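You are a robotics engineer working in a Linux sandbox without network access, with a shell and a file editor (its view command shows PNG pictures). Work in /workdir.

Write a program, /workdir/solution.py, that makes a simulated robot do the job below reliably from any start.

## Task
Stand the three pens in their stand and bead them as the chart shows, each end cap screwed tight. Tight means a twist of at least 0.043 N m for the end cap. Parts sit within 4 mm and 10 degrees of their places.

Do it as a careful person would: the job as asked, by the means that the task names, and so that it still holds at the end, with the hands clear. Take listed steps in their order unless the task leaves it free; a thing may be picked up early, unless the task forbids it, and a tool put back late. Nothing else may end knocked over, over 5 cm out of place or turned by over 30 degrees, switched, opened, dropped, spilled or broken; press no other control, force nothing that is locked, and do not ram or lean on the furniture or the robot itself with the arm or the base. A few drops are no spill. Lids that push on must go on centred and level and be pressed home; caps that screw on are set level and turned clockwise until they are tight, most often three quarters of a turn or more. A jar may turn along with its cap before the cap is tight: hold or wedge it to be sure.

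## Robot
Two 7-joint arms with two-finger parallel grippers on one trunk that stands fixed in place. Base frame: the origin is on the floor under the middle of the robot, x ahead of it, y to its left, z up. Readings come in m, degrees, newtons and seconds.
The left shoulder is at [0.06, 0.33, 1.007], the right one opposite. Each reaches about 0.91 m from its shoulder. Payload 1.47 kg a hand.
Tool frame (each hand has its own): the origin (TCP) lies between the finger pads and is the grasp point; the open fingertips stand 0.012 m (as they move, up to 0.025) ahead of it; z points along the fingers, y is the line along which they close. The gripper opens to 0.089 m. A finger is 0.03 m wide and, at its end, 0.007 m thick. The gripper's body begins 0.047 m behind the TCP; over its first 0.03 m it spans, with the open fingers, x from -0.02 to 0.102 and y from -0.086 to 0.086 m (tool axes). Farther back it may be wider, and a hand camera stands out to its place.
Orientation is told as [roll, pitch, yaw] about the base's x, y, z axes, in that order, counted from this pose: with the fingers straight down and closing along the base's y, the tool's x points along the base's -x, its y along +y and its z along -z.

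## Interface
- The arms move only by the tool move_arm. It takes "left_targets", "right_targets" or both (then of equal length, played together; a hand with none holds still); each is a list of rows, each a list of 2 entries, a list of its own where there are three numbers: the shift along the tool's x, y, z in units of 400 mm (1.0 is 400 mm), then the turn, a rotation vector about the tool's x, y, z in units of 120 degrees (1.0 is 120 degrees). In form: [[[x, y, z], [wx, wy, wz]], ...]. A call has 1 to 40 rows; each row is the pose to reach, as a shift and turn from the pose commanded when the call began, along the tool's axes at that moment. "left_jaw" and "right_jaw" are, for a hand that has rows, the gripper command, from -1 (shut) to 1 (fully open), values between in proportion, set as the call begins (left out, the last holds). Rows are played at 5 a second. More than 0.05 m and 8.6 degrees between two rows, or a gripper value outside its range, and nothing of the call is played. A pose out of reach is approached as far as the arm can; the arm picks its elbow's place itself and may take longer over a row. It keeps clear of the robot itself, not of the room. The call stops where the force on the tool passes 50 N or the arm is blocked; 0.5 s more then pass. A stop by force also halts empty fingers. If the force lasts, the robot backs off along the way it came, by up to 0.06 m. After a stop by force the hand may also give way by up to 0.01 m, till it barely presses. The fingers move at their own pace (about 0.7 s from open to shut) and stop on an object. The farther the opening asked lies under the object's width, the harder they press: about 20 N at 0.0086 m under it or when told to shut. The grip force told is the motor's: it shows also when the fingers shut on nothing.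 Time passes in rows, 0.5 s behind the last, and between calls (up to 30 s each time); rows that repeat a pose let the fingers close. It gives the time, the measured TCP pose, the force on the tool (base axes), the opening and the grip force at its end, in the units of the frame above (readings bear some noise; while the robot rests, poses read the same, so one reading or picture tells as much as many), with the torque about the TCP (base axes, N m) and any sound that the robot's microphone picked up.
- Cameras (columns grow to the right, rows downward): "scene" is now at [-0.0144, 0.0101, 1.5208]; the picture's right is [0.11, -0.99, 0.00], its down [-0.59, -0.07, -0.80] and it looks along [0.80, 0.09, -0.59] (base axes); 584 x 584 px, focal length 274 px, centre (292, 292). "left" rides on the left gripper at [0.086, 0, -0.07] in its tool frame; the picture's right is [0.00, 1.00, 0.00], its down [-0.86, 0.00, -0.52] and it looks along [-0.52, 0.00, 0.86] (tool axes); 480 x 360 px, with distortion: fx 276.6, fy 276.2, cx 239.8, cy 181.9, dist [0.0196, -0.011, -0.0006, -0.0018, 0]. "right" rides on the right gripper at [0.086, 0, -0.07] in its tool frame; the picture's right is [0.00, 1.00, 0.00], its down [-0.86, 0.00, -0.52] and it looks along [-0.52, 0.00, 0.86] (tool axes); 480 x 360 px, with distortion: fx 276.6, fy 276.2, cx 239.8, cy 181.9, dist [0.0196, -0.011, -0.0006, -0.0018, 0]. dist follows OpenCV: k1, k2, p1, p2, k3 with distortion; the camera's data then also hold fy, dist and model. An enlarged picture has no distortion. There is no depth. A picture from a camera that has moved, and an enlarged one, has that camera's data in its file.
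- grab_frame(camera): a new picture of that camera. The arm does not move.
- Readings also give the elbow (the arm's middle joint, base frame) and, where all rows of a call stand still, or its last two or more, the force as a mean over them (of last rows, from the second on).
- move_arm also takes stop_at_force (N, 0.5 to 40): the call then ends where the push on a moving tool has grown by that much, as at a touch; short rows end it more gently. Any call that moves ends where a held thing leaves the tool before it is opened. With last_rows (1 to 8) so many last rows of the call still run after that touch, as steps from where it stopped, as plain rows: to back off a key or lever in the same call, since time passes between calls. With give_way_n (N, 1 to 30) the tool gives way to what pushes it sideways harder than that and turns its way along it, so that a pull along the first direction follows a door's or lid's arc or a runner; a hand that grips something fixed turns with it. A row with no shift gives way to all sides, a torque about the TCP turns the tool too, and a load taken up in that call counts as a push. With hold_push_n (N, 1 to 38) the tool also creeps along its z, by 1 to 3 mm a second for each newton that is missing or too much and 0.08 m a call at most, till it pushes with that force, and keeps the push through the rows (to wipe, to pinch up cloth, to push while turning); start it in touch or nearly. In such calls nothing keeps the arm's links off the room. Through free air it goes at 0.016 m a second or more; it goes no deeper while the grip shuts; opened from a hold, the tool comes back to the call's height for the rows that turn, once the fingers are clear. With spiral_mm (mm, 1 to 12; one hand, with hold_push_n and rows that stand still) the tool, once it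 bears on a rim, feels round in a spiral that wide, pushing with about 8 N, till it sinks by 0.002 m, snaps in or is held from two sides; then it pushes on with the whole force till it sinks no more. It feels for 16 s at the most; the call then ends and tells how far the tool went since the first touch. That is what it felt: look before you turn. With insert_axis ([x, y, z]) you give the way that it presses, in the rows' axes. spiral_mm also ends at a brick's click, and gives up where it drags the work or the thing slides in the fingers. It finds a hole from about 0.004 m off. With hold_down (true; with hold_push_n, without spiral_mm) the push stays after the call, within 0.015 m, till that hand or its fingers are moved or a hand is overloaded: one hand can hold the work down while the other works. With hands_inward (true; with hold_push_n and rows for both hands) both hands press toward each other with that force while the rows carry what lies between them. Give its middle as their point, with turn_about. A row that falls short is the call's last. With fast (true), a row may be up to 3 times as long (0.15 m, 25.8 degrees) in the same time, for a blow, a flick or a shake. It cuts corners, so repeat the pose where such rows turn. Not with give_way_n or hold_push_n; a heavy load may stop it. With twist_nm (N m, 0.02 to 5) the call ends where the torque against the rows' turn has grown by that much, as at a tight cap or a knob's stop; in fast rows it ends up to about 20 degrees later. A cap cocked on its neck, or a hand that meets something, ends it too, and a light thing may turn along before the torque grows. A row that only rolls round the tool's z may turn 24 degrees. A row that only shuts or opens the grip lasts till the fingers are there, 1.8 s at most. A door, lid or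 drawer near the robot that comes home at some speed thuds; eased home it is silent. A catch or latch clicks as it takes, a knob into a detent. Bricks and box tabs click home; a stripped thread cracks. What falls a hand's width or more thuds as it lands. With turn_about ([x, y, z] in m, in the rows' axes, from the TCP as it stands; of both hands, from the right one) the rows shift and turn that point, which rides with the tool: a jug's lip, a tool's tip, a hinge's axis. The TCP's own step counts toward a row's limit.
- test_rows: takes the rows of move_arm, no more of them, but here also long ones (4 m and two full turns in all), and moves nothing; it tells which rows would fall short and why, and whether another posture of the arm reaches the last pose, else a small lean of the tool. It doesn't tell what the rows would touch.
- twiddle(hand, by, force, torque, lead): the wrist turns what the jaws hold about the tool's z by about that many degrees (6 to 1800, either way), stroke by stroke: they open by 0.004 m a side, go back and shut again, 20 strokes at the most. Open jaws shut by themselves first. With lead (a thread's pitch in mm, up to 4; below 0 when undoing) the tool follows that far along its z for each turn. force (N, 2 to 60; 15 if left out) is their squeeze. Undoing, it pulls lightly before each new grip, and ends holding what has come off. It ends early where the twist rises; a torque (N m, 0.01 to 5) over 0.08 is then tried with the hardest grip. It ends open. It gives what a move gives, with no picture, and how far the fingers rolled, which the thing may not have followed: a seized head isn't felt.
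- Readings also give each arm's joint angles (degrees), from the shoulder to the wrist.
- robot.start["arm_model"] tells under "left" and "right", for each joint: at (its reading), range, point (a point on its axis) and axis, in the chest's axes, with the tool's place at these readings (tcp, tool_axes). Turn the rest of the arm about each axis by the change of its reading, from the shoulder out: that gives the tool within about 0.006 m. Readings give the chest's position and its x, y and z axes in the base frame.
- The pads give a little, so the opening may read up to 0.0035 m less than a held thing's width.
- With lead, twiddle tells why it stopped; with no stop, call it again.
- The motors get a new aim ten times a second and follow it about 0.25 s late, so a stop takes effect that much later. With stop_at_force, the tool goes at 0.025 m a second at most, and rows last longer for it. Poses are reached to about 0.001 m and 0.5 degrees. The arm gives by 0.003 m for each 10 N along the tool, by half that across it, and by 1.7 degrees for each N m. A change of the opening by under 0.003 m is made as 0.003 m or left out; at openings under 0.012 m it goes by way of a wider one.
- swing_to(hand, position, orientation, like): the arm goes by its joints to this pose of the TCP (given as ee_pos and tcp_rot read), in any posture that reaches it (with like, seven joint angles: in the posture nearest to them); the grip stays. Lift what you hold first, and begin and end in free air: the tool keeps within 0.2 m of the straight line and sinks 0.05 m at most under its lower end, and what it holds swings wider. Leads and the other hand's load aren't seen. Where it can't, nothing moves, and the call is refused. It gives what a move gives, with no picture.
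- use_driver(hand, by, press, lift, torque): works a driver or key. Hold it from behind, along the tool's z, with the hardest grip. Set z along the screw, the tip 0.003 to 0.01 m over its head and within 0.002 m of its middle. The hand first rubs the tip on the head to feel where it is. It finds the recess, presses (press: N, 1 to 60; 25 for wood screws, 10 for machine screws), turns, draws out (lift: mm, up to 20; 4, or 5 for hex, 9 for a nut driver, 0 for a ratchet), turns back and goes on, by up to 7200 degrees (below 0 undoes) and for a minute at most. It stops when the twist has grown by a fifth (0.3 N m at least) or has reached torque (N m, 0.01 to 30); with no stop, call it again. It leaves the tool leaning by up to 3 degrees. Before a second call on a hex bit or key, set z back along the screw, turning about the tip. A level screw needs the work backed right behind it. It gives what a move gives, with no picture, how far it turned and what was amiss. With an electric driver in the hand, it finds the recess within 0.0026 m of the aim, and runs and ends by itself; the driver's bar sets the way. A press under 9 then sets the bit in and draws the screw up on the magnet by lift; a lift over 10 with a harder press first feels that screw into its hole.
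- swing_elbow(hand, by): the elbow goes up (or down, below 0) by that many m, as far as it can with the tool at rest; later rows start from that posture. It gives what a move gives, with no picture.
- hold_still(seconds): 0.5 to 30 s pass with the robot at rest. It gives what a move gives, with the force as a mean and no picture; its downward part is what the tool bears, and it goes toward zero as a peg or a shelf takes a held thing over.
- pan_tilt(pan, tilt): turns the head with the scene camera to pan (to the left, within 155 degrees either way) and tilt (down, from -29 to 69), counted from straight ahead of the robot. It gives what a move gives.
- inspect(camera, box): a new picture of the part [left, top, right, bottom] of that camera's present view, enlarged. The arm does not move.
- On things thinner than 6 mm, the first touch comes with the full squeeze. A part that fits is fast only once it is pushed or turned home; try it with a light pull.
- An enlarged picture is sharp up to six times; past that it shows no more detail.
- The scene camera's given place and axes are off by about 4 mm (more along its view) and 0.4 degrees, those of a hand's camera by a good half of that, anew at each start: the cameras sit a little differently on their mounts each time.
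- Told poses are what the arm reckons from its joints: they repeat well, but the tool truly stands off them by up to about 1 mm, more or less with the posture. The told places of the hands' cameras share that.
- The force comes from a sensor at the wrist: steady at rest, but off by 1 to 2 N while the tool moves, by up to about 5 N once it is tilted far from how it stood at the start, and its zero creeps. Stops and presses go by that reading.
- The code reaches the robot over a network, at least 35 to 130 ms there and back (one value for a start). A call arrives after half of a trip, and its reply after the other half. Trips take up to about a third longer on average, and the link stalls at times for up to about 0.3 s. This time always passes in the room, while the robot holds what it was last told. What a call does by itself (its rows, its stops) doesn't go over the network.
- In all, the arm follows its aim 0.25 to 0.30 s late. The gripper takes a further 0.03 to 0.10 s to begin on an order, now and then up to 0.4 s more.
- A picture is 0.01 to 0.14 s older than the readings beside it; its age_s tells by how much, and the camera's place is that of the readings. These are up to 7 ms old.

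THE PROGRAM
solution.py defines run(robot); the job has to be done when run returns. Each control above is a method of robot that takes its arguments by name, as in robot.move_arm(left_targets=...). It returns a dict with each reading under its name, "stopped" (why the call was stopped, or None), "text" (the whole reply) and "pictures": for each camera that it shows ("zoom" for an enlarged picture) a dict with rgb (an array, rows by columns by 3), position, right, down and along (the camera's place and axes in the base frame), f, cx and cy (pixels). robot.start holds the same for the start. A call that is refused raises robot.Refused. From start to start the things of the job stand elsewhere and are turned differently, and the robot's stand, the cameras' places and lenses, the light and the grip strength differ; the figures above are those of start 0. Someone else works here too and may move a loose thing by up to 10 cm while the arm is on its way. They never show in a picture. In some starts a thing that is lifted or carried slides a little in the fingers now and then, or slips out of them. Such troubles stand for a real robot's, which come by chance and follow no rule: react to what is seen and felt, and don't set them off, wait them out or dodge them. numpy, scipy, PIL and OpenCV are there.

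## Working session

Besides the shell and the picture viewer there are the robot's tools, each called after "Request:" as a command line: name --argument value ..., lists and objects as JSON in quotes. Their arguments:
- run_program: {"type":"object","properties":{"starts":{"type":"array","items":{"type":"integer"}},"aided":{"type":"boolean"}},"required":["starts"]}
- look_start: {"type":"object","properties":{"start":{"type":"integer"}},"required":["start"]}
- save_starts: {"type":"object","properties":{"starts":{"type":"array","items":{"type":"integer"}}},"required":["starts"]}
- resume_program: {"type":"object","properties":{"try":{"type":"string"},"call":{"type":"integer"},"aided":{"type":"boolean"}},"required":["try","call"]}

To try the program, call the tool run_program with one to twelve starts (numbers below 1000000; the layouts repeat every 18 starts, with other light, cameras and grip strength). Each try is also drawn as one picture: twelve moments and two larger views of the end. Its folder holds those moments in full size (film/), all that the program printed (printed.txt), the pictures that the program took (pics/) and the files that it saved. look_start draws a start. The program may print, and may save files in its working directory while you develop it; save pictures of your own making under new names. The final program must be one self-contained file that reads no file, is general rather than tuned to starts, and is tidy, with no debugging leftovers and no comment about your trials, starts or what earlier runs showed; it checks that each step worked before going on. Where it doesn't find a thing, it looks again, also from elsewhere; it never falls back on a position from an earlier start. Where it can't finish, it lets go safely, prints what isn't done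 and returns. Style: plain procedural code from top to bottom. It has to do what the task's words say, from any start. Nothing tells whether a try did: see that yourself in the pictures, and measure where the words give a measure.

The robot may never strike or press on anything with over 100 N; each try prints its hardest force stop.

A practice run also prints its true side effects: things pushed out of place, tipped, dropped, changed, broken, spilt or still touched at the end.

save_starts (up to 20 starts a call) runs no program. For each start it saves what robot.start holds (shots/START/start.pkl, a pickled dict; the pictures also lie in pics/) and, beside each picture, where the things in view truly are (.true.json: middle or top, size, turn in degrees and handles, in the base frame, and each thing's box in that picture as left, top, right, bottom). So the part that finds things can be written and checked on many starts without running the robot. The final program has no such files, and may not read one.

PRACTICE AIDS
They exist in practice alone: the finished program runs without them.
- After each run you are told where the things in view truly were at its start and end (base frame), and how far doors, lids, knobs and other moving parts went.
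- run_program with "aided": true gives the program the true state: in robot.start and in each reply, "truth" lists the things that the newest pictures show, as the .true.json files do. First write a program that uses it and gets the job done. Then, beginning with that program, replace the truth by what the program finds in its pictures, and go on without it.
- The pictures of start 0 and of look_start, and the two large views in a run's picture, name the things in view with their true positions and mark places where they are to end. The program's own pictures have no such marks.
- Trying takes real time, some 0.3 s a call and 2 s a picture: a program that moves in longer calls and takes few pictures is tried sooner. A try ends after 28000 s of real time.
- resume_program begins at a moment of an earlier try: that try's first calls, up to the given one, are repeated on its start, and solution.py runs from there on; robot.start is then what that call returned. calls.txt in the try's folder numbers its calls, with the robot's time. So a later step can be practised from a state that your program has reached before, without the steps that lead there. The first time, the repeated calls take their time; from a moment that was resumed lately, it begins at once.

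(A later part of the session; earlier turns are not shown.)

Request:
run_program --starts '[0]' --aided true

```text
start 0: the program ran to its end; ended at 13 s after 17 calls; force stops 0; side effects: none; picture: runs/003_start0/film.png
truly, at the start (base frame, m): pen stand middle [0.798, 0.082, 0.771], turned -90.0 degrees; pink pen middle [0.753, 0.362, 0.771], turned 0.0 degrees; pink round bead middle [0.753, -0.263, 0.758], turned 171.0 degrees; gold spacer bead middle [0.58, 0.356, 0.754], turned -146.0 degrees; white cube bead middle [0.621, -0.233, 0.757], turned -90.0 degrees; gold spacer bead middle [0.623, -0.092, 0.754], turned 70.0 degrees; pink round bead middle [0.58, 0.432, 0.758], turned 97.0 degrees; teal pen middle [0.797, 0.362, 0.771], turned 0.0 degrees; gold spacer bead middle [0.672, -0.081, 0.754], turned -6.0 degrees; teal round bead middle [0.662, 0.261, 0.758], turned 120.0 degrees; yellow cube bead middle [0.673, -0.233, 0.757], turned -90.0 degrees; white round bead middle [0.64, -0.059, 0.758], turned -6.0 degrees; gold spacer bead middle [0.673, -0.133, 0.754], turned -90.0 degrees; purple pen middle [0.709, 0.362, 0.771], turned 0.0 degrees; purple round bead middle [0.673, -0.183, 0.758], turned -90.0 degrees; blue barrel bead middle [0.621, -0.183, 0.762], turned -90.0 degrees
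truly, at the end (base frame, m): pen stand middle [0.798, 0.082, 0.771], turned -90.0 degrees; pink pen middle [0.753, 0.362, 0.771], turned 0.0 degrees; gold spacer bead middle [0.623, -0.092, 0.754], turned 70.0 degrees; teal pen middle [0.797, 0.362, 0.771], turned 0.0 degrees; gold spacer bead middle [0.672, -0.081, 0.754], turned -6.0 degrees; teal round bead middle [0.662, 0.261, 0.758], turned 120.0 degrees; white round bead middle [0.64, -0.059, 0.758], turned -6.0 degrees; gold spacer bead middle [0.673, -0.133, 0.754], turned -90.0 degrees; purple pen middle [0.709, 0.362, 0.771], turned 0.0 degrees; blue barrel bead middle [0.621, -0.183, 0.762], turned -90.0 degrees; white round bead middle [0.662, 0.327, 0.758], turned 101.0 degrees; gold spacer bead middle [0.624, -0.131, 0.754], turned 75.0 degrees; end cap middle [0.704, 0.173, 0.757], turned -137.0 degrees; end cap middle [0.719, 0.061, 0.757], turned -103.0 degrees; end cap middle [0.625, -0.015, 0.757], turned 140.0 degrees; pen bead board middle [0.713, 0.082, 0.745], turned -90.0 degrees
z': [0.75, 0.766]}, {'name': 'gold spacer bead', 'centre': [0.624, -0.131, 0.754], 'size': [0.014, 0.013, 0.009], 'yaw': 75.0, 'tilt': 0, 'foot_top_z': [0.75, 0.759]}]
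[{'name': 'pen stand', 'centre': [0.798, 0.082, 0.771], 'size': [0.21, 0.08, 0.042], 'yaw': -90.0, 'tilt': 0, 'foot_top_z': [0.75, 0.792]}, {'name': 'pink pen', 'centre': [0.753, 0.362, 0.771], 'size': [0.011, 0.011, 0.155], 'yaw': 0.0, 'tilt': 90, 'foot_top_z': [0.766, 0.777]}, {'name': 'white cube bead', 'centre': [0.621, -0.233, 0.757], 'size': [0.015, 0.015, 0.015], 'yaw': -90.0, 'tilt': 0, 'foot_top_z': [0.75, 0.765]}, {'name': 'gold spacer bead', 'centre': [0.623, -0.092, 0.754], 'size': [0.014, 0.013, 0.009], 'yaw': 70.0, 'tilt': 0, 'foot_top_z': [0.75, 0.759]}, {'name': 'teal pen', 'centre': [0.797, 0.362, 0.771], 'size': [0.011, 0.011, 0.155], 'yaw': 0.0, 'tilt': 90, 'foot_top_z': [0.766, 0.777]}, {'name': 'gold spacer bead', 'centre': [0.672, -0.081, 0.754], 'size': [0.014, 0.013, 0.009], 'yaw': -6.0, 'tilt': 0, 'foot_top_z': [0.75, 0.759]}, {'name': 'teal round bead', 'centre': [0.662, 0.261, 0.758], 'size': [0.018, 0.017, 0.016], 'yaw': 120.0, 'tilt': 0, 'foot_top_z': [0.75, 0.766]}, {'name': 'yellow cube bead', 'centre': [0.673, -0.233, 0.757], 'size': [0.015, 0.015, 0.015], 'yaw': -90.0, 'tilt': 0, 'foot_top_z': [0.75, 0.765]}, {'name': 'white round bead', 'centre': [0.64, -0.059, 0.758], 'size': [0.018, 0.017, 0.016], 'yaw': -6.0, 'tilt': 0, 'foot_top_z': [0.75, 0.766]}, {'name': 'gold spacer bead', 'centre': [0.673, -0.133, 0.754], 'size': [0.014, 0.013, 0.009], 'yaw': -90.0, 'tilt': 0, 'foot_top_z': [0.75, 0.759]}, {'name': 'purple pen', 'centre': [0.709, 0.362, 0.771], 'size': [0.011, 0.011, 0.155], 'yaw': 0.0, 'tilt': 90, 'foot_top_z': [0.766, 0.777]}, {'name': 'purple round bead', 'centre': [0.673, -0.183, 0.758], 'size': [0.018, 0.017, 0.016], 'yaw': -90.0, 'tilt': 0, 'foot_top_z': [0.75, 0.766]}, {'name': 'blue barrel bead', 'centre': [0.621, -0.183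, 0.762], 'size': [0.021, 0.02, 0.024], 'yaw': -90.0, 'tilt': 0, 'foot_top_z': [0.75, 0.774]}, {'name': 'white round bead', 'centre': [0.662, 0.327, 0.758], 'size': [0.018, 0.017, 0.016], 'yaw': 101.0, 'tilt': 0, 'foot_top_z': [0.75, 0.766]}, {'name': 'gold spacer bead', 'centre': [0.624, -0.131, 0.754], 'size': [0.014, 0.013, 0.009], 'yaw': 75.0, 'tilt': 0, 'foot_top_z': [0.75, 0.759]}, {'name': 'end cap', 'centre': [0.704, 0.173, 0.757], 'size': [0.013, 0.013, 0.014], 'yaw': -137.0, 'tilt': 0, 'foot_top_z': [0.75, 0.764]}]
```

```bash
cd /workdir/runs/003_start0; ls . pics; cat calls.txt; cut -c1-400 printed.txt | head -120
```

```text
.:
calls.txt
film
film.png
pics
printed.txt
solution.py

pics:
000_left.json
000_left.png
000_right.json
000_right.png
000_scene.json
000_scene.png
005_scene.json
005_scene.png
006_zoom.json
006_zoom.png
007_zoom.json
007_zoom.png
008_zoom.json
008_zoom.png
009_zoom.json
009_zoom.png
011_left.json
011_left.png
012_zoom.json
012_zoom.png
015_right.json
015_right.png
016_zoom.json
016_zoom.png
018_right.json
018_right.png
019_zoom.json
019_zoom.png
1 2.2 s move_arm
2 4.2 s move_arm
3 5.3 s pan_tilt
4 5.4 s grab_frame
5 5.4 s inspect
6 5.5 s inspect
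7 5.6 s inspect
8 5.7 s inspect
9 9.1 s move_arm
10 9.2 s grab_frame
11 9.2 s inspect
12 11.2 s move_arm
13 11.3 s grab_frame
14 11.3 s inspect
15 13.1 s move_arm
16 13.2 s grab_frame
17 13.2 s inspect
[{'name': 'pen stand', 'centre': [0.798, 0.082, 0.771], 'size': [0.21, 0.08, 0.042], 'yaw': -90.0, 'tilt': 0, 'foot_top_z': [0.75, 0.792]}, {'name': 'pink pen', 'centre': [0.753, 0.362, 0.771], 'size': [0.011, 0.011, 0.155], 'yaw': 0.0, 'tilt': 90, 'foot_top_z': [0.766, 0.777]}, {'name': 'pink round bead', 'centre': [0.753, -0.263, 0.758], 'size': [0.018, 0.017, 0.016], 'yaw': 171.0, 'tilt': 0, 'f
clock: 2.2
left_ee_pos: [0.3998, 0.4999, 1.0992]
left_tcp_rot: [-0.2, -0.1, 0.0]
left_contact_force: [-0.2, -0.5, -0.1]
left_moment: [0.04, -0.04, 0.0]
left_grip_width: 0.0887
left_grip_force: 0.2
left_joint angles: [63.9, -53.1, -53.3, 110.5, -41.1, 103.5, -166.7]
left_elbow: [0.003, 0.5419, 1.2081]
right_ee_pos: [0.4381, -0.1487, 1.0445]
right_tcp_rot: [0.0, 0.0, 0.0]
right_contact_force: [0.3, -0.5, 0.1]
right_moment: [0.07, 0.04, 0.0]
right_grip_width: 0.0887
right_grip_force: 0.0
right_joint angles: [83.3, -19.3, -49.8, 116.0, -14.9, 77.2, -141.4]
right_elbow: [0.0919, -0.399, 1.2948]
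left joints allow a turn about the tool's z of: [40.0, -360.0]
chest position: [-0.0, -0.0001, 1.007]
chest axes: [[1.0, 0.0, 0.0], [0.0, 1.0, 0.0002], [0.0, -0.0002, 1.0]]
head pan, tilt: [6.6, 36.5]
dict_keys(['stopped', 'text', 'clock', 'left_ee_pos', 'left_tcp_rot', 'left_contact_force', 'left_moment', 'left_grip_width', 'left_grip_force', 'left_joint angles', 'left_elbow', 'right_ee_pos', 'right_tcp_rot', 'right_contact_force', 'right_moment', 'right_grip_width', 'right_grip_force', 'right_joint angles', 'right_elbow', "left joints allow a turn about the tool's z of", 'chest position', 'ch
dict_keys([])
clock: 5.3
left_ee_pos: [0.3997, 0.5001, 1.1008]
left_tcp_rot: [0.0, 0.0, 0.0]
left_contact_force: [-0.2, -0.1, 0.0]
left_moment: [0.01, -0.03, 0.0]
left_grip_width: 0.0887
left_grip_force: 0.1
left_joint angles: [64.0, -52.7, -53.3, 110.2, -41.0, 103.7, -166.8]
left_elbow: [0.004, 0.541, 1.2089]
right_ee_pos: [0.432, -0.2054, 1.0546]
right_tcp_rot: [-0.2, -0.2, 0.4]
right_contact_force: [0.0, -0.1, -0.1]
right_moment: [0.01, 0.0, 0.0]
right_grip_width: 0.0887
right_grip_force: 0.1
right_joint angles: [73.9, -25.9, -44.9, 119.3, -18.5, 80.1, -145.1]
right_elbow: [0.069, -0.4308, 1.2871]
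chest position: [-0.0, 0.0001, 1.007]
chest axes: [[1.0, 0.0, 0.0], [0.0, 1.0, 0.0], [0.0, 0.0, 1.0]]
head pan, tilt: [4.9, 41.9]
hardest press of base, trunk or arm so far: 32 N
stops so far: 1
taken dict_keys(['stopped', 'text', 'taken', 'truth', 'pictures'])
5.31 times; it has an f, cx and cy of its own
{'position': array([-0.0177,  0.0073,  1.5127]), 'right': array([ 0.0859, -0.9963,  0.    ]), 'down': array([-0.6658, -0.0574, -0.744 ]), 'along': array([ 0.7412,  0.0639, -0.6682]), 'f': 1456.3, 'cx': 302.6, 'cy': 488.4, 'age_s': 0.028, 'rgb': (584, 584, 3)}
5.84 times; it has an f, cx and cy of its own
{'position': array([-0.0177,  0.0073,  1.5127]), 'right': array([ 0.0859, -0.9963,  0.    ]), 'down': array([-0.6658, -0.0574, -0.744 ]), 'along': array([ 0.7412,  0.0639, -0.6682]), 'f': 1601.9, 'cx': 712.5, 'cy': 128.5, 'age_s': 0.032, 'rgb': (584, 584, 3)}
5.84 times; it has an f, cx and cy of its own
{'position': array([-0.0177,  0.0073,  1.5127]), 'right': array([ 0.0859, -0.9963,  0.    ]), 'down': array([-0.6658, -0.0574, -0.744 ]), 'along': array([ 0.7412,  0.0639, -0.6682]), 'f': 1601.9, 'cx': 245.3, 'cy': 128.5, 'age_s': 0.045, 'rgb': (584, 584, 3)}
5.84 times; it has an f, cx and cy of its own
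{'position': array([-0.0177,  0.0073,  1.5127]), 'right': array([ 0.0859, -0.9963,  0.    ]), 'down': array([-0.6658, -0.0574, -0.744 ]), 'along': array([ 0.7412,  0.0639, -0.6682]), 'f': 1601.9, 'cx': -163.5, 'cy': 128.5, 'age_s': 0.025, 'rgb': (584, 584, 3)}
[{'name': 'pen stand', 'centre': [0.798, 0.082, 0.771], 'size': [0.21, 0.08, 0.042], 'yaw': -90.0, 'tilt': 0, 'foot_top_z': [0.75, 0.792]}, {'name': 'pink pen', 'centre': [0.753, 0.362, 0.771], 'size': [0.011, 0.011, 0.155], 'yaw': 0.0, 'tilt': 90, 'foot_top_z': [0.766, 0.777]}, {'name': 'pink round bead', 'centre': [0.753, -0.263, 0.758], 'size': [0.018, 0.017, 0.016], 'yaw': 171.0, 'tilt': 0, 'f
1.50 times; it has an f, cx and cy of its own
{'position': array([0.6145, 0.3427, 1.    ]), 'right': array([-3.e-04,  1.e+00, -0.e+00]), 'down': array([8.563e-01, 3.000e-04, 5.165e-01]), 'along': array([ 5.165e-01,  1.000e-04, -8.563e-01]), 'f': 413.8, 'cx': 239.2, 'cy': 181.7, 'age_s': 0.017, 'rgb': (358, 480, 3)}
[{'name': 'pen stand', 'centre': [0.798, 0.082, 0.771], 'size': [0.21, 0.08, 0.042], 'yaw': -90.0, 'tilt': 0, 'foot_top_z': [0.75, 0.792]}, {'name': 'pink pen', 'centre': [0.753, 0.362, 0.771], 'size': [0.011, 0.011, 0.155], 'yaw': 0.0, 'tilt': 90, 'foot_top_z': [0.766, 0.777]}, {'name': 'pink round bead', 'centre': [0.753, -0.263, 0.758], 'size': [0.018, 0.017, 0.016], 'yaw': 171.0, 'tilt': 0, 'f
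[{'name': 'pen stand', 'centre': [0.798, 0.082, 0.771], 'size': [0.21, 0.08, 0.042], 'yaw': -90.0, 'tilt': 0, 'foot_top_z': [0.75, 0.792]}, {'name': 'pink pen', 'centre': [0.753, 0.362, 0.771], 'size': [0.011, 0.011, 0.155], 'yaw': 0.0, 'tilt': 90, 'foot_top_z': [0.766, 0.777]}, {'name': 'white cube bead', 'centre': [0.621, -0.233, 0.757], 'size': [0.015, 0.015, 0.015], 'yaw': -90.0, 'tilt': 0, 'f
```

View /workdir/runs/003_start0/film.png

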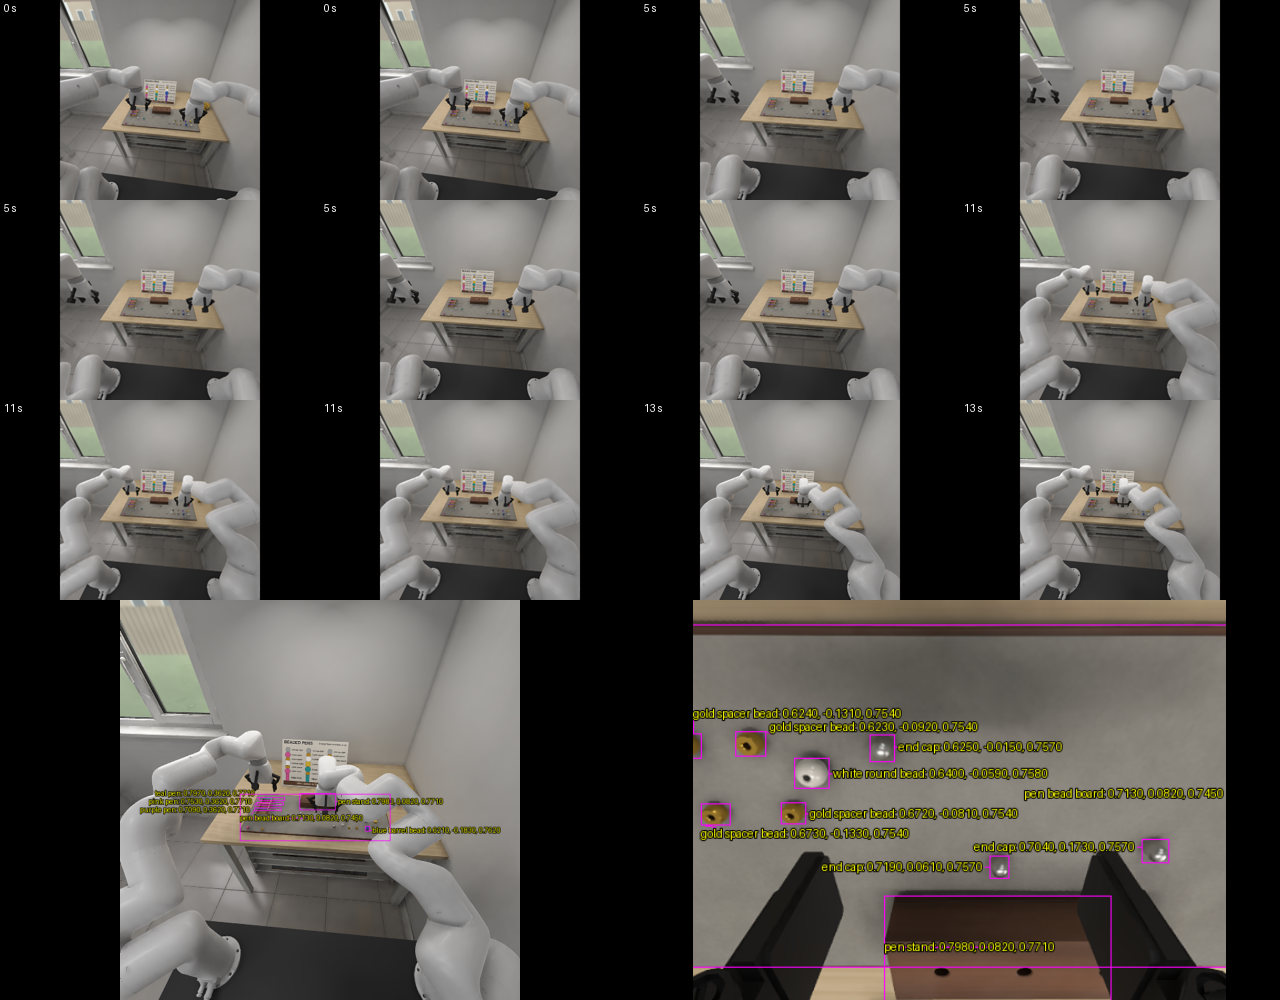

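```bash
cd /workdir/runs/003_start0/pics; python3 -c "
import cv2,numpy as np
a=[cv2.imread(f) for f in ['005_scene.png','006_zoom.png','007_zoom.png','008_zoom.png','009_zoom.png']]
a.append(a[0]*0)
cv2.imwrite('/workdir/pics/a.png',np.vstack([np.hstack(a[:3]),np.hstack(a[3:])]))
a=[cv2.resize(cv2.imread(f),(480,360)) for f in ['011_left.png','015_right.png','018_right.png','012_zoom.png','016_zoom.png','019_zoom.png']]
cv2.imwrite('/workdir/pics/b.png',np.vstack([np.hstack(a[:3]),np.hstack(a[3:])]))
"
```

```text
(no output)
```

View /workdir/pics/a.png

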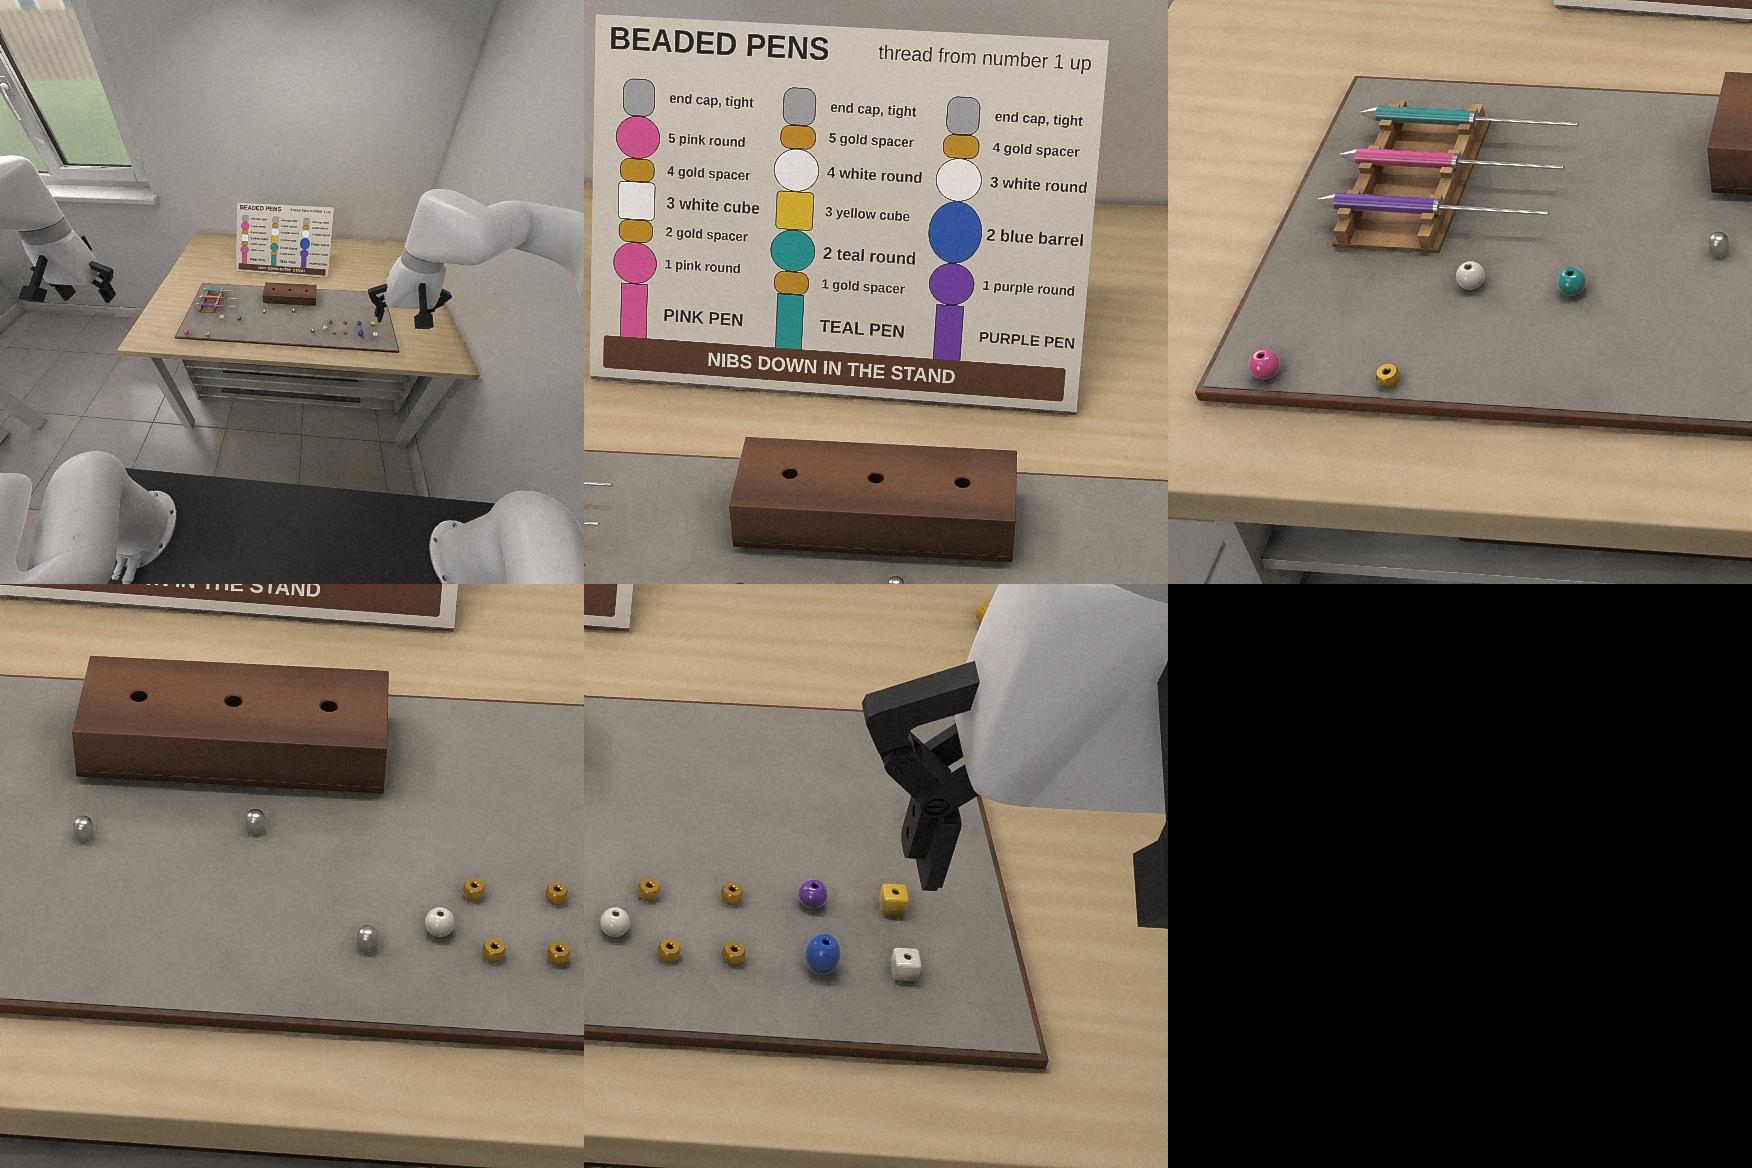

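View /workdir/pics/b.png

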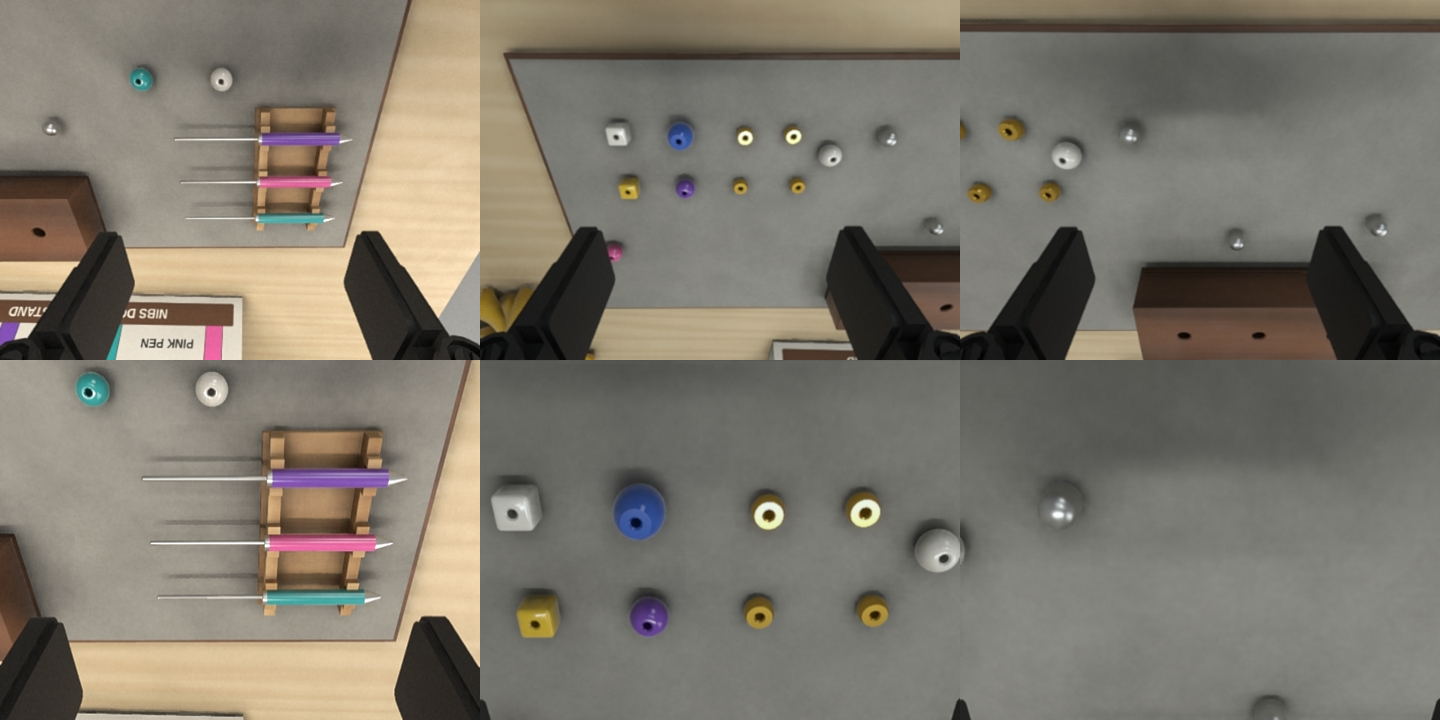

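```bash
cd /workdir; cat > kin.py <<'E'
import numpy as np, pickle, json
from scipy.spatial.transform import Rotation as Rot
from scipy.optimize import least_squares
st=pickle.load(open('/workdir/shots/0/start.pkl','rb'))
AM=st['arm_model']; CH=np.array([0,0,1.007])
def fk(h,q):
    m=AM[h]; R=np.eye(3); t=np.zeros(3); pts=[]
    for a,p,ax,qq in zip(m['at'],m['point'],m['axis'],q):
        p=np.array(p); ax=np.array(ax)/np.linalg.norm(ax)
        pts.append(R@p+t+CH)
        Ri=Rot.from_rotvec(ax*np.radians(qq-a)).as_matrix()
        t=R@(p-Ri@p)+t; R=R@Ri
    return R@np.array(m['tcp'])+t+CH, R@np.array(m['tool_axes']).T, np.array(pts)
def tool(az,t,roll=0):
    a,t=np.radians(az),np.radians(t)
    z=np.array([np.sin(t)*np.cos(a),np.sin(t)*np.sin(a),-np.cos(t)]); x=np.array([np.cos(t)*np.cos(a),np.cos(t)*np.sin(a),np.sin(t)])
    return np.column_stack([x,np.cross(z,x),z])@Rot.from_euler('z',roll,degrees=True).as_matrix()
def ik(h,p,R,q0):
    rg=np.array(AM[h]['range'])
    def f(q):
        P,Rr,_=fk(h,q)
        return np.r_[(P-p)*1000,Rot.from_matrix(Rr@R.T).as_rotvec()*300,(q-q0)*0.002]
    s=least_squares(f,np.clip(q0,rg[:,0]+3,rg[:,1]-3),bounds=(rg[:,0]+2,rg[:,1]-2))
    return s.x,np.linalg.norm(s.fun[:6])
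def ray(c,u,v):
    return np.array(c['along'])+np.array(c['right'])*(u-c['cx'])/c['f']+np.array(c['down'])*(v-c['cy'])/c['f']
def onz(c,u,v,z):
    d=ray(c,u,v); p=np.array(c['position']); return p+d*(z-p[2])/d[2]
if __name__=='__main__':
    c=json.load(open('runs/003_start0/pics/005_scene.json'))
    for u,v,z in [(479,376,.74),(118,351,.74),(196,235,.74),(398,351,.75),(176,336,.75),(438,500,0),(415,447,0),(238,274,.74),(333,280,.74)]: print(u,v,onz(c,u,v,z).round(3))
    for h,p,az,t in [('left',[.798,.082,.93],-18,47),('left',[.798,-.128,.93],-32,47),('left',[.798,-.128,.82],-32,78),('left',[.58,.43,.78],10,47),('right',[.62,-.23,.78],10,47),('right',[.798,.022,.93],25,47),('right',[.798,.142,.82],32,78)]:
        q,e=ik(h,np.array(p),tool(az,t),np.array([0,20,0,90,0,40,0.])); print(h,p,q.round(),round(e,2),fk(h,q)[2][[3,4]].round(3).tolist())
    print(fk('left',np.zeros(7))); print(fk('right',np.zeros(7)))
E
python3 kin.py
python3 - <<'E'
import json
for s in range(18):
    th={}
    for c in ['scene','left','right']:
        for t in json.load(open(f'/workdir/shots/{s}/pics/000_{c}.true.json'))['things']:
            th[(t['name'],tuple(t['centre']))]=t
    print(s,' '.join(f"{k[0].split()[0][:2]}{k[0].split()[1][0]}({k[1][0]:.2f},{k[1][1]:.2f}{',T' if t['foot_top_z'][0]<0.748 else ''}{',tilt%d'%t['tilt'] if t['tilt'] else ''})" for k,t in sorted(th.items()) if 'bead' in k[0]))
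E
```

```text
479 376 [ 0.496 -0.538  0.74 ]
118 351 [0.489 0.645 0.74 ]
196 235 [1.26  0.646 0.74 ]
398 351 [ 0.564 -0.3    0.75 ]
176 336 [0.562 0.468 0.75 ]
438 500 [ 0.329 -0.619  0.   ]
415 447 [ 0.543 -0.57   0.   ]
238 274 [0.94  0.336 0.74 ]
333 280 [ 0.934 -0.093  0.74 ]
left [0.798, 0.082, 0.93] [18. 40.  0. 88. -4.  4.  4.] 0.0 [[0.279, 0.258, 1.196], [0.579, 0.159, 1.043]]
left [0.798, -0.128, 0.93] [30. 65.  3. 45. -5. 24.  2.] 0.0 [[0.307, 0.182, 1.084], [0.602, -0.003, 1.043]]
left [0.798, -0.128, 0.82] [ 31.  93.   3.  33.  -1. -24.  -2.] 0.0 [[0.306, 0.178, 0.937], [0.578, 0.006, 0.797]]
left [0.58, 0.43, 0.78] [ -9.  32.  -3. 145.  -3. -43.   2.] 0.0 [[0.255, 0.364, 1.229], [0.351, 0.393, 0.893]]
right [0.62, -0.23, 0.78] [  8.  34.   2. 137.   2. -38.  -2.] 0.0 [[0.266, -0.298, 1.22], [0.391, -0.267, 0.893]]
right [0.798, 0.022, 0.93] [24. 49.  2. 74. -5. 11.  4.] 0.0 [[0.292, -0.225, 1.161], [0.59, -0.081, 1.043]]
right [0.798, 0.142, 0.82] [ 36. 102. -93.  23.   0. -18.  94.] 3.39 [[0.322, -0.202, 0.947], [0.631, -0.05, 0.877]]
(array([-0.04101129,  0.33005843,  1.88928498]), array([[-1.00000005e+00, -2.87027747e-05,  3.19606674e-05],
       [ 2.85226320e-05, -1.00000018e+00,  1.99753002e-06],
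       [-6.80993704e-05,  2.03844722e-06,  1.00000026e+00]]), array([[ 0.06      ,  0.33      ,  1.007     ],
       [ 0.06      ,  0.33      ,  1.007     ],
       [ 0.06006846,  0.32999663,  1.30001322],
       [ 0.11257274,  0.33001579,  1.30000538],
       [ 0.03510198,  0.33007976,  1.64243523],
       [ 0.03510198,  0.33007976,  1.64243523],
       [-0.04095616,  0.330048  ,  1.73948495]]))
(array([-0.04090963, -0.32998684,  1.88924028]), array([[-1.00000025e+00,  1.17874830e-04, -1.51670963e-04],
       [-1.18017596e-04, -1.00000003e+00,  1.79074641e-05],
       [-1.51708848e-04,  1.80653383e-05,  1.00000025e+00]]), array([[ 0.06      , -0.33      ,  1.007     ],
       [ 0.06      , -0.33      ,  1.007     ],
       [ 0.06002795, -0.32994919,  1.29997108],
       [ 0.11257132, -0.33000696,  1.29999795],
       [ 0.03507996, -0.33002734,  1.64248383],
       [ 0.03507996, -0.33002734,  1.64248383],
       [-0.04089176, -0.33001948,  1.73944025]]))
0 blb(0.62,-0.18) gos(0.58,0.36) gos(0.62,-0.09) gos(0.67,-0.08) gos(0.67,-0.13) pir(0.58,0.43) pir(0.75,-0.26) pur(0.67,-0.18) ter(0.66,0.26) whc(0.62,-0.23) whr(0.64,-0.06) yec(0.67,-0.23)
1 blb(0.62,-0.33) gos(0.64,-0.20) gos(0.66,0.04) gos(0.69,-0.27) gos(0.71,-0.22) pir(0.58,0.05) pir(0.75,-0.33) pur(0.67,-0.33) ter(0.64,0.15) whc(0.62,-0.38) whr(0.67,-0.17) yec(0.67,-0.38)
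2 blb(0.62,-0.28) gos(0.58,0.37) gos(0.66,-0.13) gos(0.70,-0.17) gos(0.80,-0.19) pir(0.55,0.15,T) pir(0.76,-0.33) pur(0.67,-0.28) ter(0.59,0.32) whc(0.62,-0.33) whr(0.66,-0.17) yec(0.67,-0.33)
3 blb(0.62,-0.24) gos(0.54,0.38,T) gos(0.64,-0.11) gos(0.64,-0.08) gos(0.71,-0.11) pir(0.54,0.27,T) pir(0.74,-0.31) pur(0.67,-0.24) ter(0.58,0.32) whc(0.62,-0.29) whr(0.80,-0.18) yec(0.67,-0.29)
4 blb(0.63,-0.24) gos(0.57,0.40,T,tilt90) gos(0.63,-0.08) gos(0.63,-0.13) gos(0.71,-0.12) pir(0.55,0.16,T) pir(0.73,-0.24) pur(0.68,-0.24) whc(0.63,-0.29) whr(0.61,0.18) whr(0.82,-0.16) yec(0.68,-0.29)
5 blb(0.62,-0.23) gos(0.63,-0.14) gos(0.65,0.32) gos(0.75,-0.15) gos(0.79,-0.17) pir(0.65,0.14) pir(0.74,-0.30) pur(0.67,-0.23) ter(0.63,0.40) whc(0.62,-0.28) whr(0.62,-0.10) yec(0.67,-0.28)
6 blb(0.62,-0.33) gos(0.61,0.14) gos(0.61,-0.20) gos(0.70,-0.19) gos(0.74,-0.20) pir(0.66,0.18) pur(0.67,-0.33) ter(0.54,0.14,T) whc(0.62,-0.38) whr(0.60,0.31) whr(0.65,-0.18) yec(0.67,-0.38)
7 blb(0.62,-0.33) gos(0.61,-0.18) gos(0.64,-0.29) gos(0.66,0.19) gos(0.69,-0.17) pir(0.60,0.31) pir(0.71,-0.43) pur(0.67,-0.33) ter(0.67,0.13) whc(0.62,-0.38) whr(0.67,-0.24) yec(0.67,-0.38)
8 blb(0.62,-0.28) gos(0.59,0.09) gos(0.70,-0.13) gos(0.76,-0.20) gos(0.76,-0.15) pir(0.55,0.36,T) pir(0.74,-0.37) pur(0.67,-0.28) ter(0.62,0.15) whc(0.62,-0.33) whr(0.64,-0.14) yec(0.67,-0.33)
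9 blb(0.62,-0.33) gos(0.57,0.18) gos(0.62,-0.18) gos(0.75,-0.28) gos(0.75,-0.22) pir(0.58,0.36,T,tilt90) pir(0.77,-0.34) pur(0.67,-0.33) ter(0.66,0.14) whc(0.62,-0.38) whr(0.62,-0.27) yec(0.67,-0.38)
10 blb(0.62,-0.23) gos(0.64,-0.08) gos(0.67,0.17) gos(0.71,-0.14) gos(0.73,-0.10) pir(0.62,0.44,T,tilt67) pir(0.73,-0.23) pur(0.67,-0.23) ter(0.62,0.15) whc(0.62,-0.28) whr(0.65,-0.17) yec(0.67,-0.28)
11 blb(0.63,-0.28) gos(0.62,-0.23) gos(0.62,-0.14) gos(0.65,0.23) gos(0.67,-0.23) pir(0.55,0.31,T) pir(0.76,-0.38) pur(0.68,-0.28) ter(0.56,0.36,T,tilt180) whc(0.62,-0.33) whr(0.63,-0.18) yec(0.68,-0.33)
12 blb(0.62,-0.23) gos(0.56,0.43,T) gos(0.63,-0.17) gos(0.63,-0.12) gos(0.72,-0.16) pir(0.64,0.44,T) pir(0.72,-0.23) pur(0.67,-0.23) ter(0.66,0.20) whc(0.62,-0.28) whr(0.66,-0.08) yec(0.67,-0.28)
13 blb(0.62,-0.23) gos(0.62,-0.10) gos(0.64,0.45,T) gos(0.70,-0.14) gos(0.71,-0.08) pir(0.54,0.23,T) pir(0.72,-0.28) pur(0.67,-0.23) ter(0.64,0.15) whc(0.62,-0.28) whr(0.80,-0.16) yec(0.67,-0.28)
14 blb(0.62,-0.28) gos(0.54,0.32,T) gos(0.63,-0.21) gos(0.70,-0.14) gos(0.82,-0.15) pir(0.60,0.20) pir(0.73,-0.37) pur(0.67,-0.28) ter(0.62,0.29) whc(0.62,-0.33) whr(0.64,-0.16) yec(0.67,-0.33)
15 blb(0.62,-0.28) gos(0.62,-0.23) gos(0.66,0.17) gos(0.66,-0.15) gos(0.76,-0.19) pir(0.54,0.17,T,tilt137) pir(0.74,-0.38) pur(0.67,-0.28) ter(0.59,0.11) whc(0.62,-0.33) whr(0.69,-0.19) yec(0.67,-0.33)
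16 blb(0.62,-0.23) gos(0.64,-0.10) gos(0.64,0.14) gos(0.67,-0.13) gos(0.76,-0.17) pir(0.57,0.19) pir(0.73,-0.26) pur(0.67,-0.23) ter(0.54,0.29,T) whc(0.62,-0.28) whr(0.62,-0.13) yec(0.67,-0.28)
17 blb(0.62,-0.23) gos(0.53,0.32,T) gos(0.62,-0.09) gos(0.67,-0.11) gos(0.77,-0.16) pir(0.53,0.36,T) pir(0.76,-0.32) pur(0.67,-0.23) ter(0.65,0.21) whc(0.62,-0.28) whr(0.71,-0.10) yec(0.67,-0.28)
```

```bash
cd /workdir; cat > lib1.py <<'E'
import numpy as np, cv2, time, pickle
from scipy.spatial.transform import Rotation as Rot
R0=np.diag([-1.,1,-1])
def rpy2R(r): return Rot.from_euler('xyz',r,degrees=True).as_matrix()@R0
def R2rpy(R): return Rot.from_matrix(R@R0).as_euler('xyz',degrees=True)
def tool(az,t,roll=0):
    a,t=np.radians(az),np.radians(t)
    z=np.array([np.sin(t)*np.cos(a),np.sin(t)*np.sin(a),-np.cos(t)]); x=np.array([np.cos(t)*np.cos(a),np.cos(t)*np.sin(a),np.sin(t)])
    return np.column_stack([x,np.cross(z,x),z])@Rot.from_euler('z',roll,degrees=True).as_matrix()
S={'cmd':{}}
def upd(r):
    S['r']=r; return r
def pose(h):
    r=S['r']; return np.array(r[h+'_ee_pos']),rpy2R(r[h+'_tcp_rot'])
def init(robot):
    S['robot']=robot; upd(robot.start)
    if 'left_ee_pos' not in robot.start: upd(robot.hold_still(seconds=0.5))
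    for h in ('left','right'): S['cmd'][h]=pose(h)
def rows_for(h,wps,step,ang,hold=0):
    p0,Q0=S['cmd'][h]; rows=[]; pa,Qa=p0,Q0
    for p,R in wps:
        p=np.array(p,float); w=Rot.from_matrix(Qa.T@R).as_rotvec()
        n=int(max(np.ceil(np.linalg.norm(p-pa)/step),np.ceil(np.degrees(np.linalg.norm(w))/ang),1))
        for k in range(1,n+1):
            pk=pa+(p-pa)*k/n; Qk=Qa@Rot.from_rotvec(w*k/n).as_matrix()
            rows.append([(Q0.T@(pk-p0)/0.4).tolist(),(Rot.from_matrix(Q0.T@Qk).as_rotvec(degrees=True)/120).tolist()])
        pa,Qa=p,R
    return rows+[rows[-1]]*hold
def jawv(w): return float(np.clip(2*w/0.089-1,-1,1))
def go(h,p,R=None,w=None,step=0.04,ang=8,hold=0,via=(),say=True,**kw):
    if R is None: R=S['cmd'][h][1]
    if p is None: p=S['cmd'][h][0]
    a={h+'_targets':rows_for(h,list(via)+[(p,R)],step,ang,hold)}
    if w is not None: a[h+'_jaw']=jawv(w)
    r=upd(S['robot'].move_arm(**a,**kw))
    S['cmd'][h]=(np.array(p,float),R) if not r['stopped'] else pose(h)
    if say: show(h,p,R)
    return r
def show(h,p=None,R=None):
    r=S['r']; P,Q=pose(h); e=''
    if p is not None: e='err %s mm %s deg'%(((P-p)*1000).round(1),Rot.from_matrix(Q@R.T).as_rotvec(degrees=True).round(1))
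    known={'stopped','text','clock','pictures','truth','chest position','chest axes','head pan, tilt'}
    ex={k:v for k,v in r.items() if k not in known and not k.startswith(('left_','right_')) and 'joints allow' not in k}
    print(r['clock'],h,P,e,'F',r[h+'_contact_force'],'M',r[h+'_moment'],'w',r[h+'_grip_width'],r[h+'_grip_force'],'q',np.round(r[h+'_joint angles']).astype(int),r['stopped'] or '',ex or '')
def swing(h,p,R,like):
    r=upd(S['robot'].swing_to(hand=h,position=list(map(float,p)),orientation=R2rpy(R).tolist(),like=like)); S['cmd'][h]=(np.array(p,float),R); show(h,p,R); return r
def still(s=0.5,h=None):
    r=upd(S['robot'].hold_still(seconds=s))
    if h: show(h,*S['cmd'][h])
    return r
def grab(c):
    r=S['robot'].grab_frame(camera=c); S['truth']=r.get('truth'); return r['pictures'][c]
def zoom(c,box):
    r=S['robot'].inspect(camera=c,box=[int(b) for b in box]); S['truth']=r.get('truth'); return r['pictures']['zoom']
CAM=np.array([0.086,0,-0.07]); CR=np.array([[0,1,0],[-0.8564,0,-0.5162],[-0.5162,0,0.8564]])
def zoom_at(h,P,mag):
    p,R=pose(h); d=CR@(R.T@(np.array(P)-p)-CAM); u=240+276.6*d[0]/d[2]; v=182+276.6*d[1]/d[2]
    a,b=240/mag,180/mag; u=np.clip(u,a,480-a); v=np.clip(v,b,360-b)
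    return zoom(h,[u-a,v-b,u+a,v+b])
def zoom_scene(P,mag):
    c=S.get('sc') or grab('scene'); S['sc']=c; d=np.array(P)-c['position']; u=292+c['f']*(d@c['right'])/(d@c['along']); v=292+c['f']*(d@c['down'])/(d@c['along']); a=292/mag
    return zoom('scene',[u-a,v-a,u+a,v+a])
E
cat > mont.py <<'E'
import sys,glob,cv2,numpy as np,os
# mont.py rundir cols [numbers...]
d=sys.argv[1]; cols=int(sys.argv[2]); fs=sorted(glob.glob(d+'/pics/*.png'),key=lambda f:int(os.path.basename(f).split('_')[0]))
fs=[f for f in fs if not os.path.basename(f).startswith('000')]
if len(sys.argv)>3:
    sel=[]
    for a in sys.argv[3:]:
        if '-' in a: x,y=a.split('-'); sel+=list(range(int(x),int(y)+1))
        else: sel.append(int(a))
    fs=[f for f in fs if int(os.path.basename(f).split('_')[0]) in sel]
W=int(os.environ.get('W',480)); H=W*3//4
ims=[]
for f in fs:
    i=cv2.imread(f); s=min(W/i.shape[1],H/i.shape[0]); i=cv2.resize(i,None,fx=s,fy=s,interpolation=cv2.INTER_AREA); o=np.zeros((H,W,3),np.uint8); o[:min(H,i.shape[0]),:min(W,i.shape[1])]=i[:H,:W]
    cv2.putText(o,os.path.basename(f)[:-4],(3,14),0,0.45,(0,255,255),1); ims.append(o)
while len(ims)%cols: ims.append(ims[0]*0)
cv2.imwrite('/workdir/pics/m.png',np.vstack([np.hstack(ims[i:i+cols]) for i in range(0,len(ims),cols)])); print(len(fs))
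E
cat lib1.py > solution.py; cat >> solution.py <<'E'
def run(robot):
    init(robot)
    swing('left',[0.60,0.30,1.0],tool(0,47),[0,10,0,120,0,-10,0])
    swing('right',[0.60,-0.18,1.0],tool(15,47),[15,10,0,120,0,-10,0])
    still(0.5,'right')
    go('left',[0.79,0.142,0.85],tool(-15,47),w=0.03); still(0.5,'left'); still(0.5,'left')
    grab('left'); zoom_at('left',[0.798,0.142,0.792],6)
    go('left',[0.70,0.362,0.85],tool(0,47),w=0.06,via=[([0.72,0.3,0.9],tool(-5,47))]); still(0.5,'left')
    grab('left'); zoom_at('left',[0.709,0.42,0.771],4); zoom_at('left',[0.709,0.365,0.771],4);zoom_at('left',[0.709,0.29,0.771],6)
    go('left',[0.66,0.173,0.82],tool(-15,47),w=0.0,via=[([0.66,0.3,0.86],tool(-5,47))]); still(0.5,'left')
    grab('left'); zoom_at('left',[0.704,0.173,0.757],6)
    go('left',[0.62,0.12,0.98],tool(0,47),w=0.0); 
    go('right',[0.62,-0.01,1.0],tool(70,90),w=0.089); still(0.5,'right')
    grab('right'); zoom_at('right',pose('left')[0],3)
    go('left',None,w=0.015,hold=3); zoom_at('right',pose('left')[0],3); grab('left')
    go('left',None,w=0.04,hold=3); zoom_at('right',pose('left')[0],3)
    go('right',[0.62,-0.15,1.0],tool(20,47))
    for h,p,az,t in [('right',[.798,.082,.93],29,47),('right',[.798,.142,.93],32,47),('right',[.798,.142,.82],32,78),('right',[.863,-.117,.93],15,47),('right',[.798,.022,.93],60,47),('right',[.798,.022,.93],-10,47)]:
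        r=robot.test_rows(**{h+'_targets':rows_for(h,[(p,tool(az,t))],0.04,8)}); print(p,az,t,r['text'])
E
```

```text
(no output)
```

Request:
run_program --starts '[0]'

```text
start 0: the program ran to its end; ended at 32 s after 35 calls; force stops 0; side effects: none; picture: runs/004_start0/film.png
truly, at the start (base frame, m): pen stand middle [0.798, 0.082, 0.771], turned -90.0 degrees; pink pen middle [0.753, 0.362, 0.771], turned 0.0 degrees; pink round bead middle [0.753, -0.263, 0.758], turned 171.0 degrees; gold spacer bead middle [0.58, 0.356, 0.754], turned -146.0 degrees; white cube bead middle [0.621, -0.233, 0.757], turned -90.0 degrees; gold spacer bead middle [0.623, -0.092, 0.754], turned 70.0 degrees; pink round bead middle [0.58, 0.432, 0.758], turned 97.0 degrees; teal pen middle [0.797, 0.362, 0.771], turned 0.0 degrees; gold spacer bead middle [0.672, -0.081, 0.754], turned -6.0 degrees; teal round bead middle [0.662, 0.261, 0.758], turned 120.0 degrees; yellow cube bead middle [0.673, -0.233, 0.757], turned -90.0 degrees; white round bead middle [0.64, -0.059, 0.758], turned -6.0 degrees; gold spacer bead middle [0.673, -0.133, 0.754], turned -90.0 degrees; purple pen middle [0.709, 0.362, 0.771], turned 0.0 degrees; purple round bead middle [0.673, -0.183, 0.758], turned -90.0 degrees; blue barrel bead middle [0.621, -0.183, 0.762], turned -90.0 degrees
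truly, at the end (base frame, m): pen stand middle [0.798, 0.082, 0.771], turned -90.0 degrees; pink pen middle [0.753, 0.362, 0.771], turned 0.0 degrees; pink round bead middle [0.753, -0.263, 0.758], turned 171.0 degrees; gold spacer bead middle [0.58, 0.356, 0.754], turned -146.0 degrees; white cube bead middle [0.621, -0.233, 0.757], turned -90.0 degrees; gold spacer bead middle [0.623, -0.092, 0.754], turned 70.0 degrees; teal pen middle [0.797, 0.362, 0.771], turned 0.0 degrees; gold spacer bead middle [0.672, -0.081, 0.754], turned -6.0 degrees; teal round bead middle [0.662, 0.261, 0.758], turned 120.0 degrees; yellow cube bead middle [0.673, -0.233, 0.757], turned -90.0 degrees; white round bead middle [0.64, -0.059, 0.758], turned -6.0 degrees; gold spacer bead middle [0.673, -0.133, 0.754], turned -90.0 degrees; purple pen middle [0.709, 0.362, 0.771], turned 0.0 degrees; purple round bead middle [0.673, -0.183, 0.758], turned -90.0 degrees; blue barrel bead middle [0.621, -0.183, 0.762], turned -90.0 degrees; white round bead middle [0.662, 0.327, 0.758], turned 101.0 degrees
 q [120 -30 -96 140   5 -22 -33] stopped in row 5 (right hand): the arm was blocked (forearm on something outside); the commanded pose is now the measured one {'the right forearm leant on something, up to 41 N': '', 'hardest press of base, trunk or arm so far': '39 N', 'stops so far': 1, 'stopped in row 5 (right hand)': 'the arm was blocked (forearm on something outside); the commanded pose is now the measured one'}
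26.9 right [ 0.6065 -0.1133  0.9991] err [-0.1  0.  -0.2] mm [0. 0. 0.] deg F [0.2, 1.4, -1.3] M [-0.1, -0.14, -0.07] w 0.0887 0.0 q [120 -30 -96 140   5 -22 -33]  {'the right forearm leant on something, up to 12 N': '', 'hardest press of base, trunk or arm so far': '39 N', 'stops so far': 1}
28.6 left [0.6196 0.12   0.9798] err [-0.4  0.  -0.2] mm [ 0.  0. -0.] deg F [0.2, -0.2, -0.3] M [0.0, 0.0, 0.01] w 0.0148 0.1 q [-24   8  46 123 -74  20  84]  {'the right forearm leant on something, up to 10 N': '', 'hardest press of base, trunk or arm so far': '39 N', 'stops so far': 1}
30.4 left [0.6198 0.1194 0.9798] err [-0.2 -0.6 -0.2] mm [-0.1 -0.  -0.1] deg F [0.2, -0.2, -0.2] M [0.01, 0.01, 0.02] w 0.0399 0.0 q [-24   8  46 123 -74  20  84]  {'the right forearm leant on something, up to 10 N': '', 'hardest press of base, trunk or arm so far': '39 N', 'stops so far': 1}
31.7 right [ 0.6205 -0.1525  1.0006] err [ 0.5 -2.5  0.6] mm [ 0.2 -0.  -0.4] deg F [0.5, 1.0, -1.1] M [-0.14, -0.08, -0.04] w 0.0887 0.0 q [ 140   -2 -121  134    7   -2   -9]  {'the right forearm leant on something, up to 10 N': '', 'hardest press of base, trunk or arm so far': '39 N', 'stops so far': 1}
[0.798, 0.082, 0.93] 29 47 right hand would fall short: row 8 (row 8: joint 1 at its end (1 is at the shoulder); short by 0.007 m and 0.0 degrees; another posture of the arm reaches the last pose)
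[0.798, 0.142, 0.93] 32 47 right hand would fall short: row 8, 9 (row 8: joint 1 at its end (1 is at the shoulder); short by 0.013 m and 0.0 degrees; no clear posture reaches the last pose from here)
[0.798, 0.142, 0.82] 32 78 right hand would fall short: row 10 (row 10: joint 1 at its end (1 is at the shoulder); short by 0.036 m and 3.0 degrees; no clear posture reaches the last pose from here)
[0.863, -0.117, 0.93] 15 47 every row is in reach
[0.798, 0.022, 0.93] 60 47 every row is in reach
[0.798, 0.022, 0.93] -10 47 right hand would fall short: row 7 (row 7: joint 1 at its end (1 is at the shoulder); short by 0.019 m and 2.0 degrees; another posture of the arm reaches the last pose)
```

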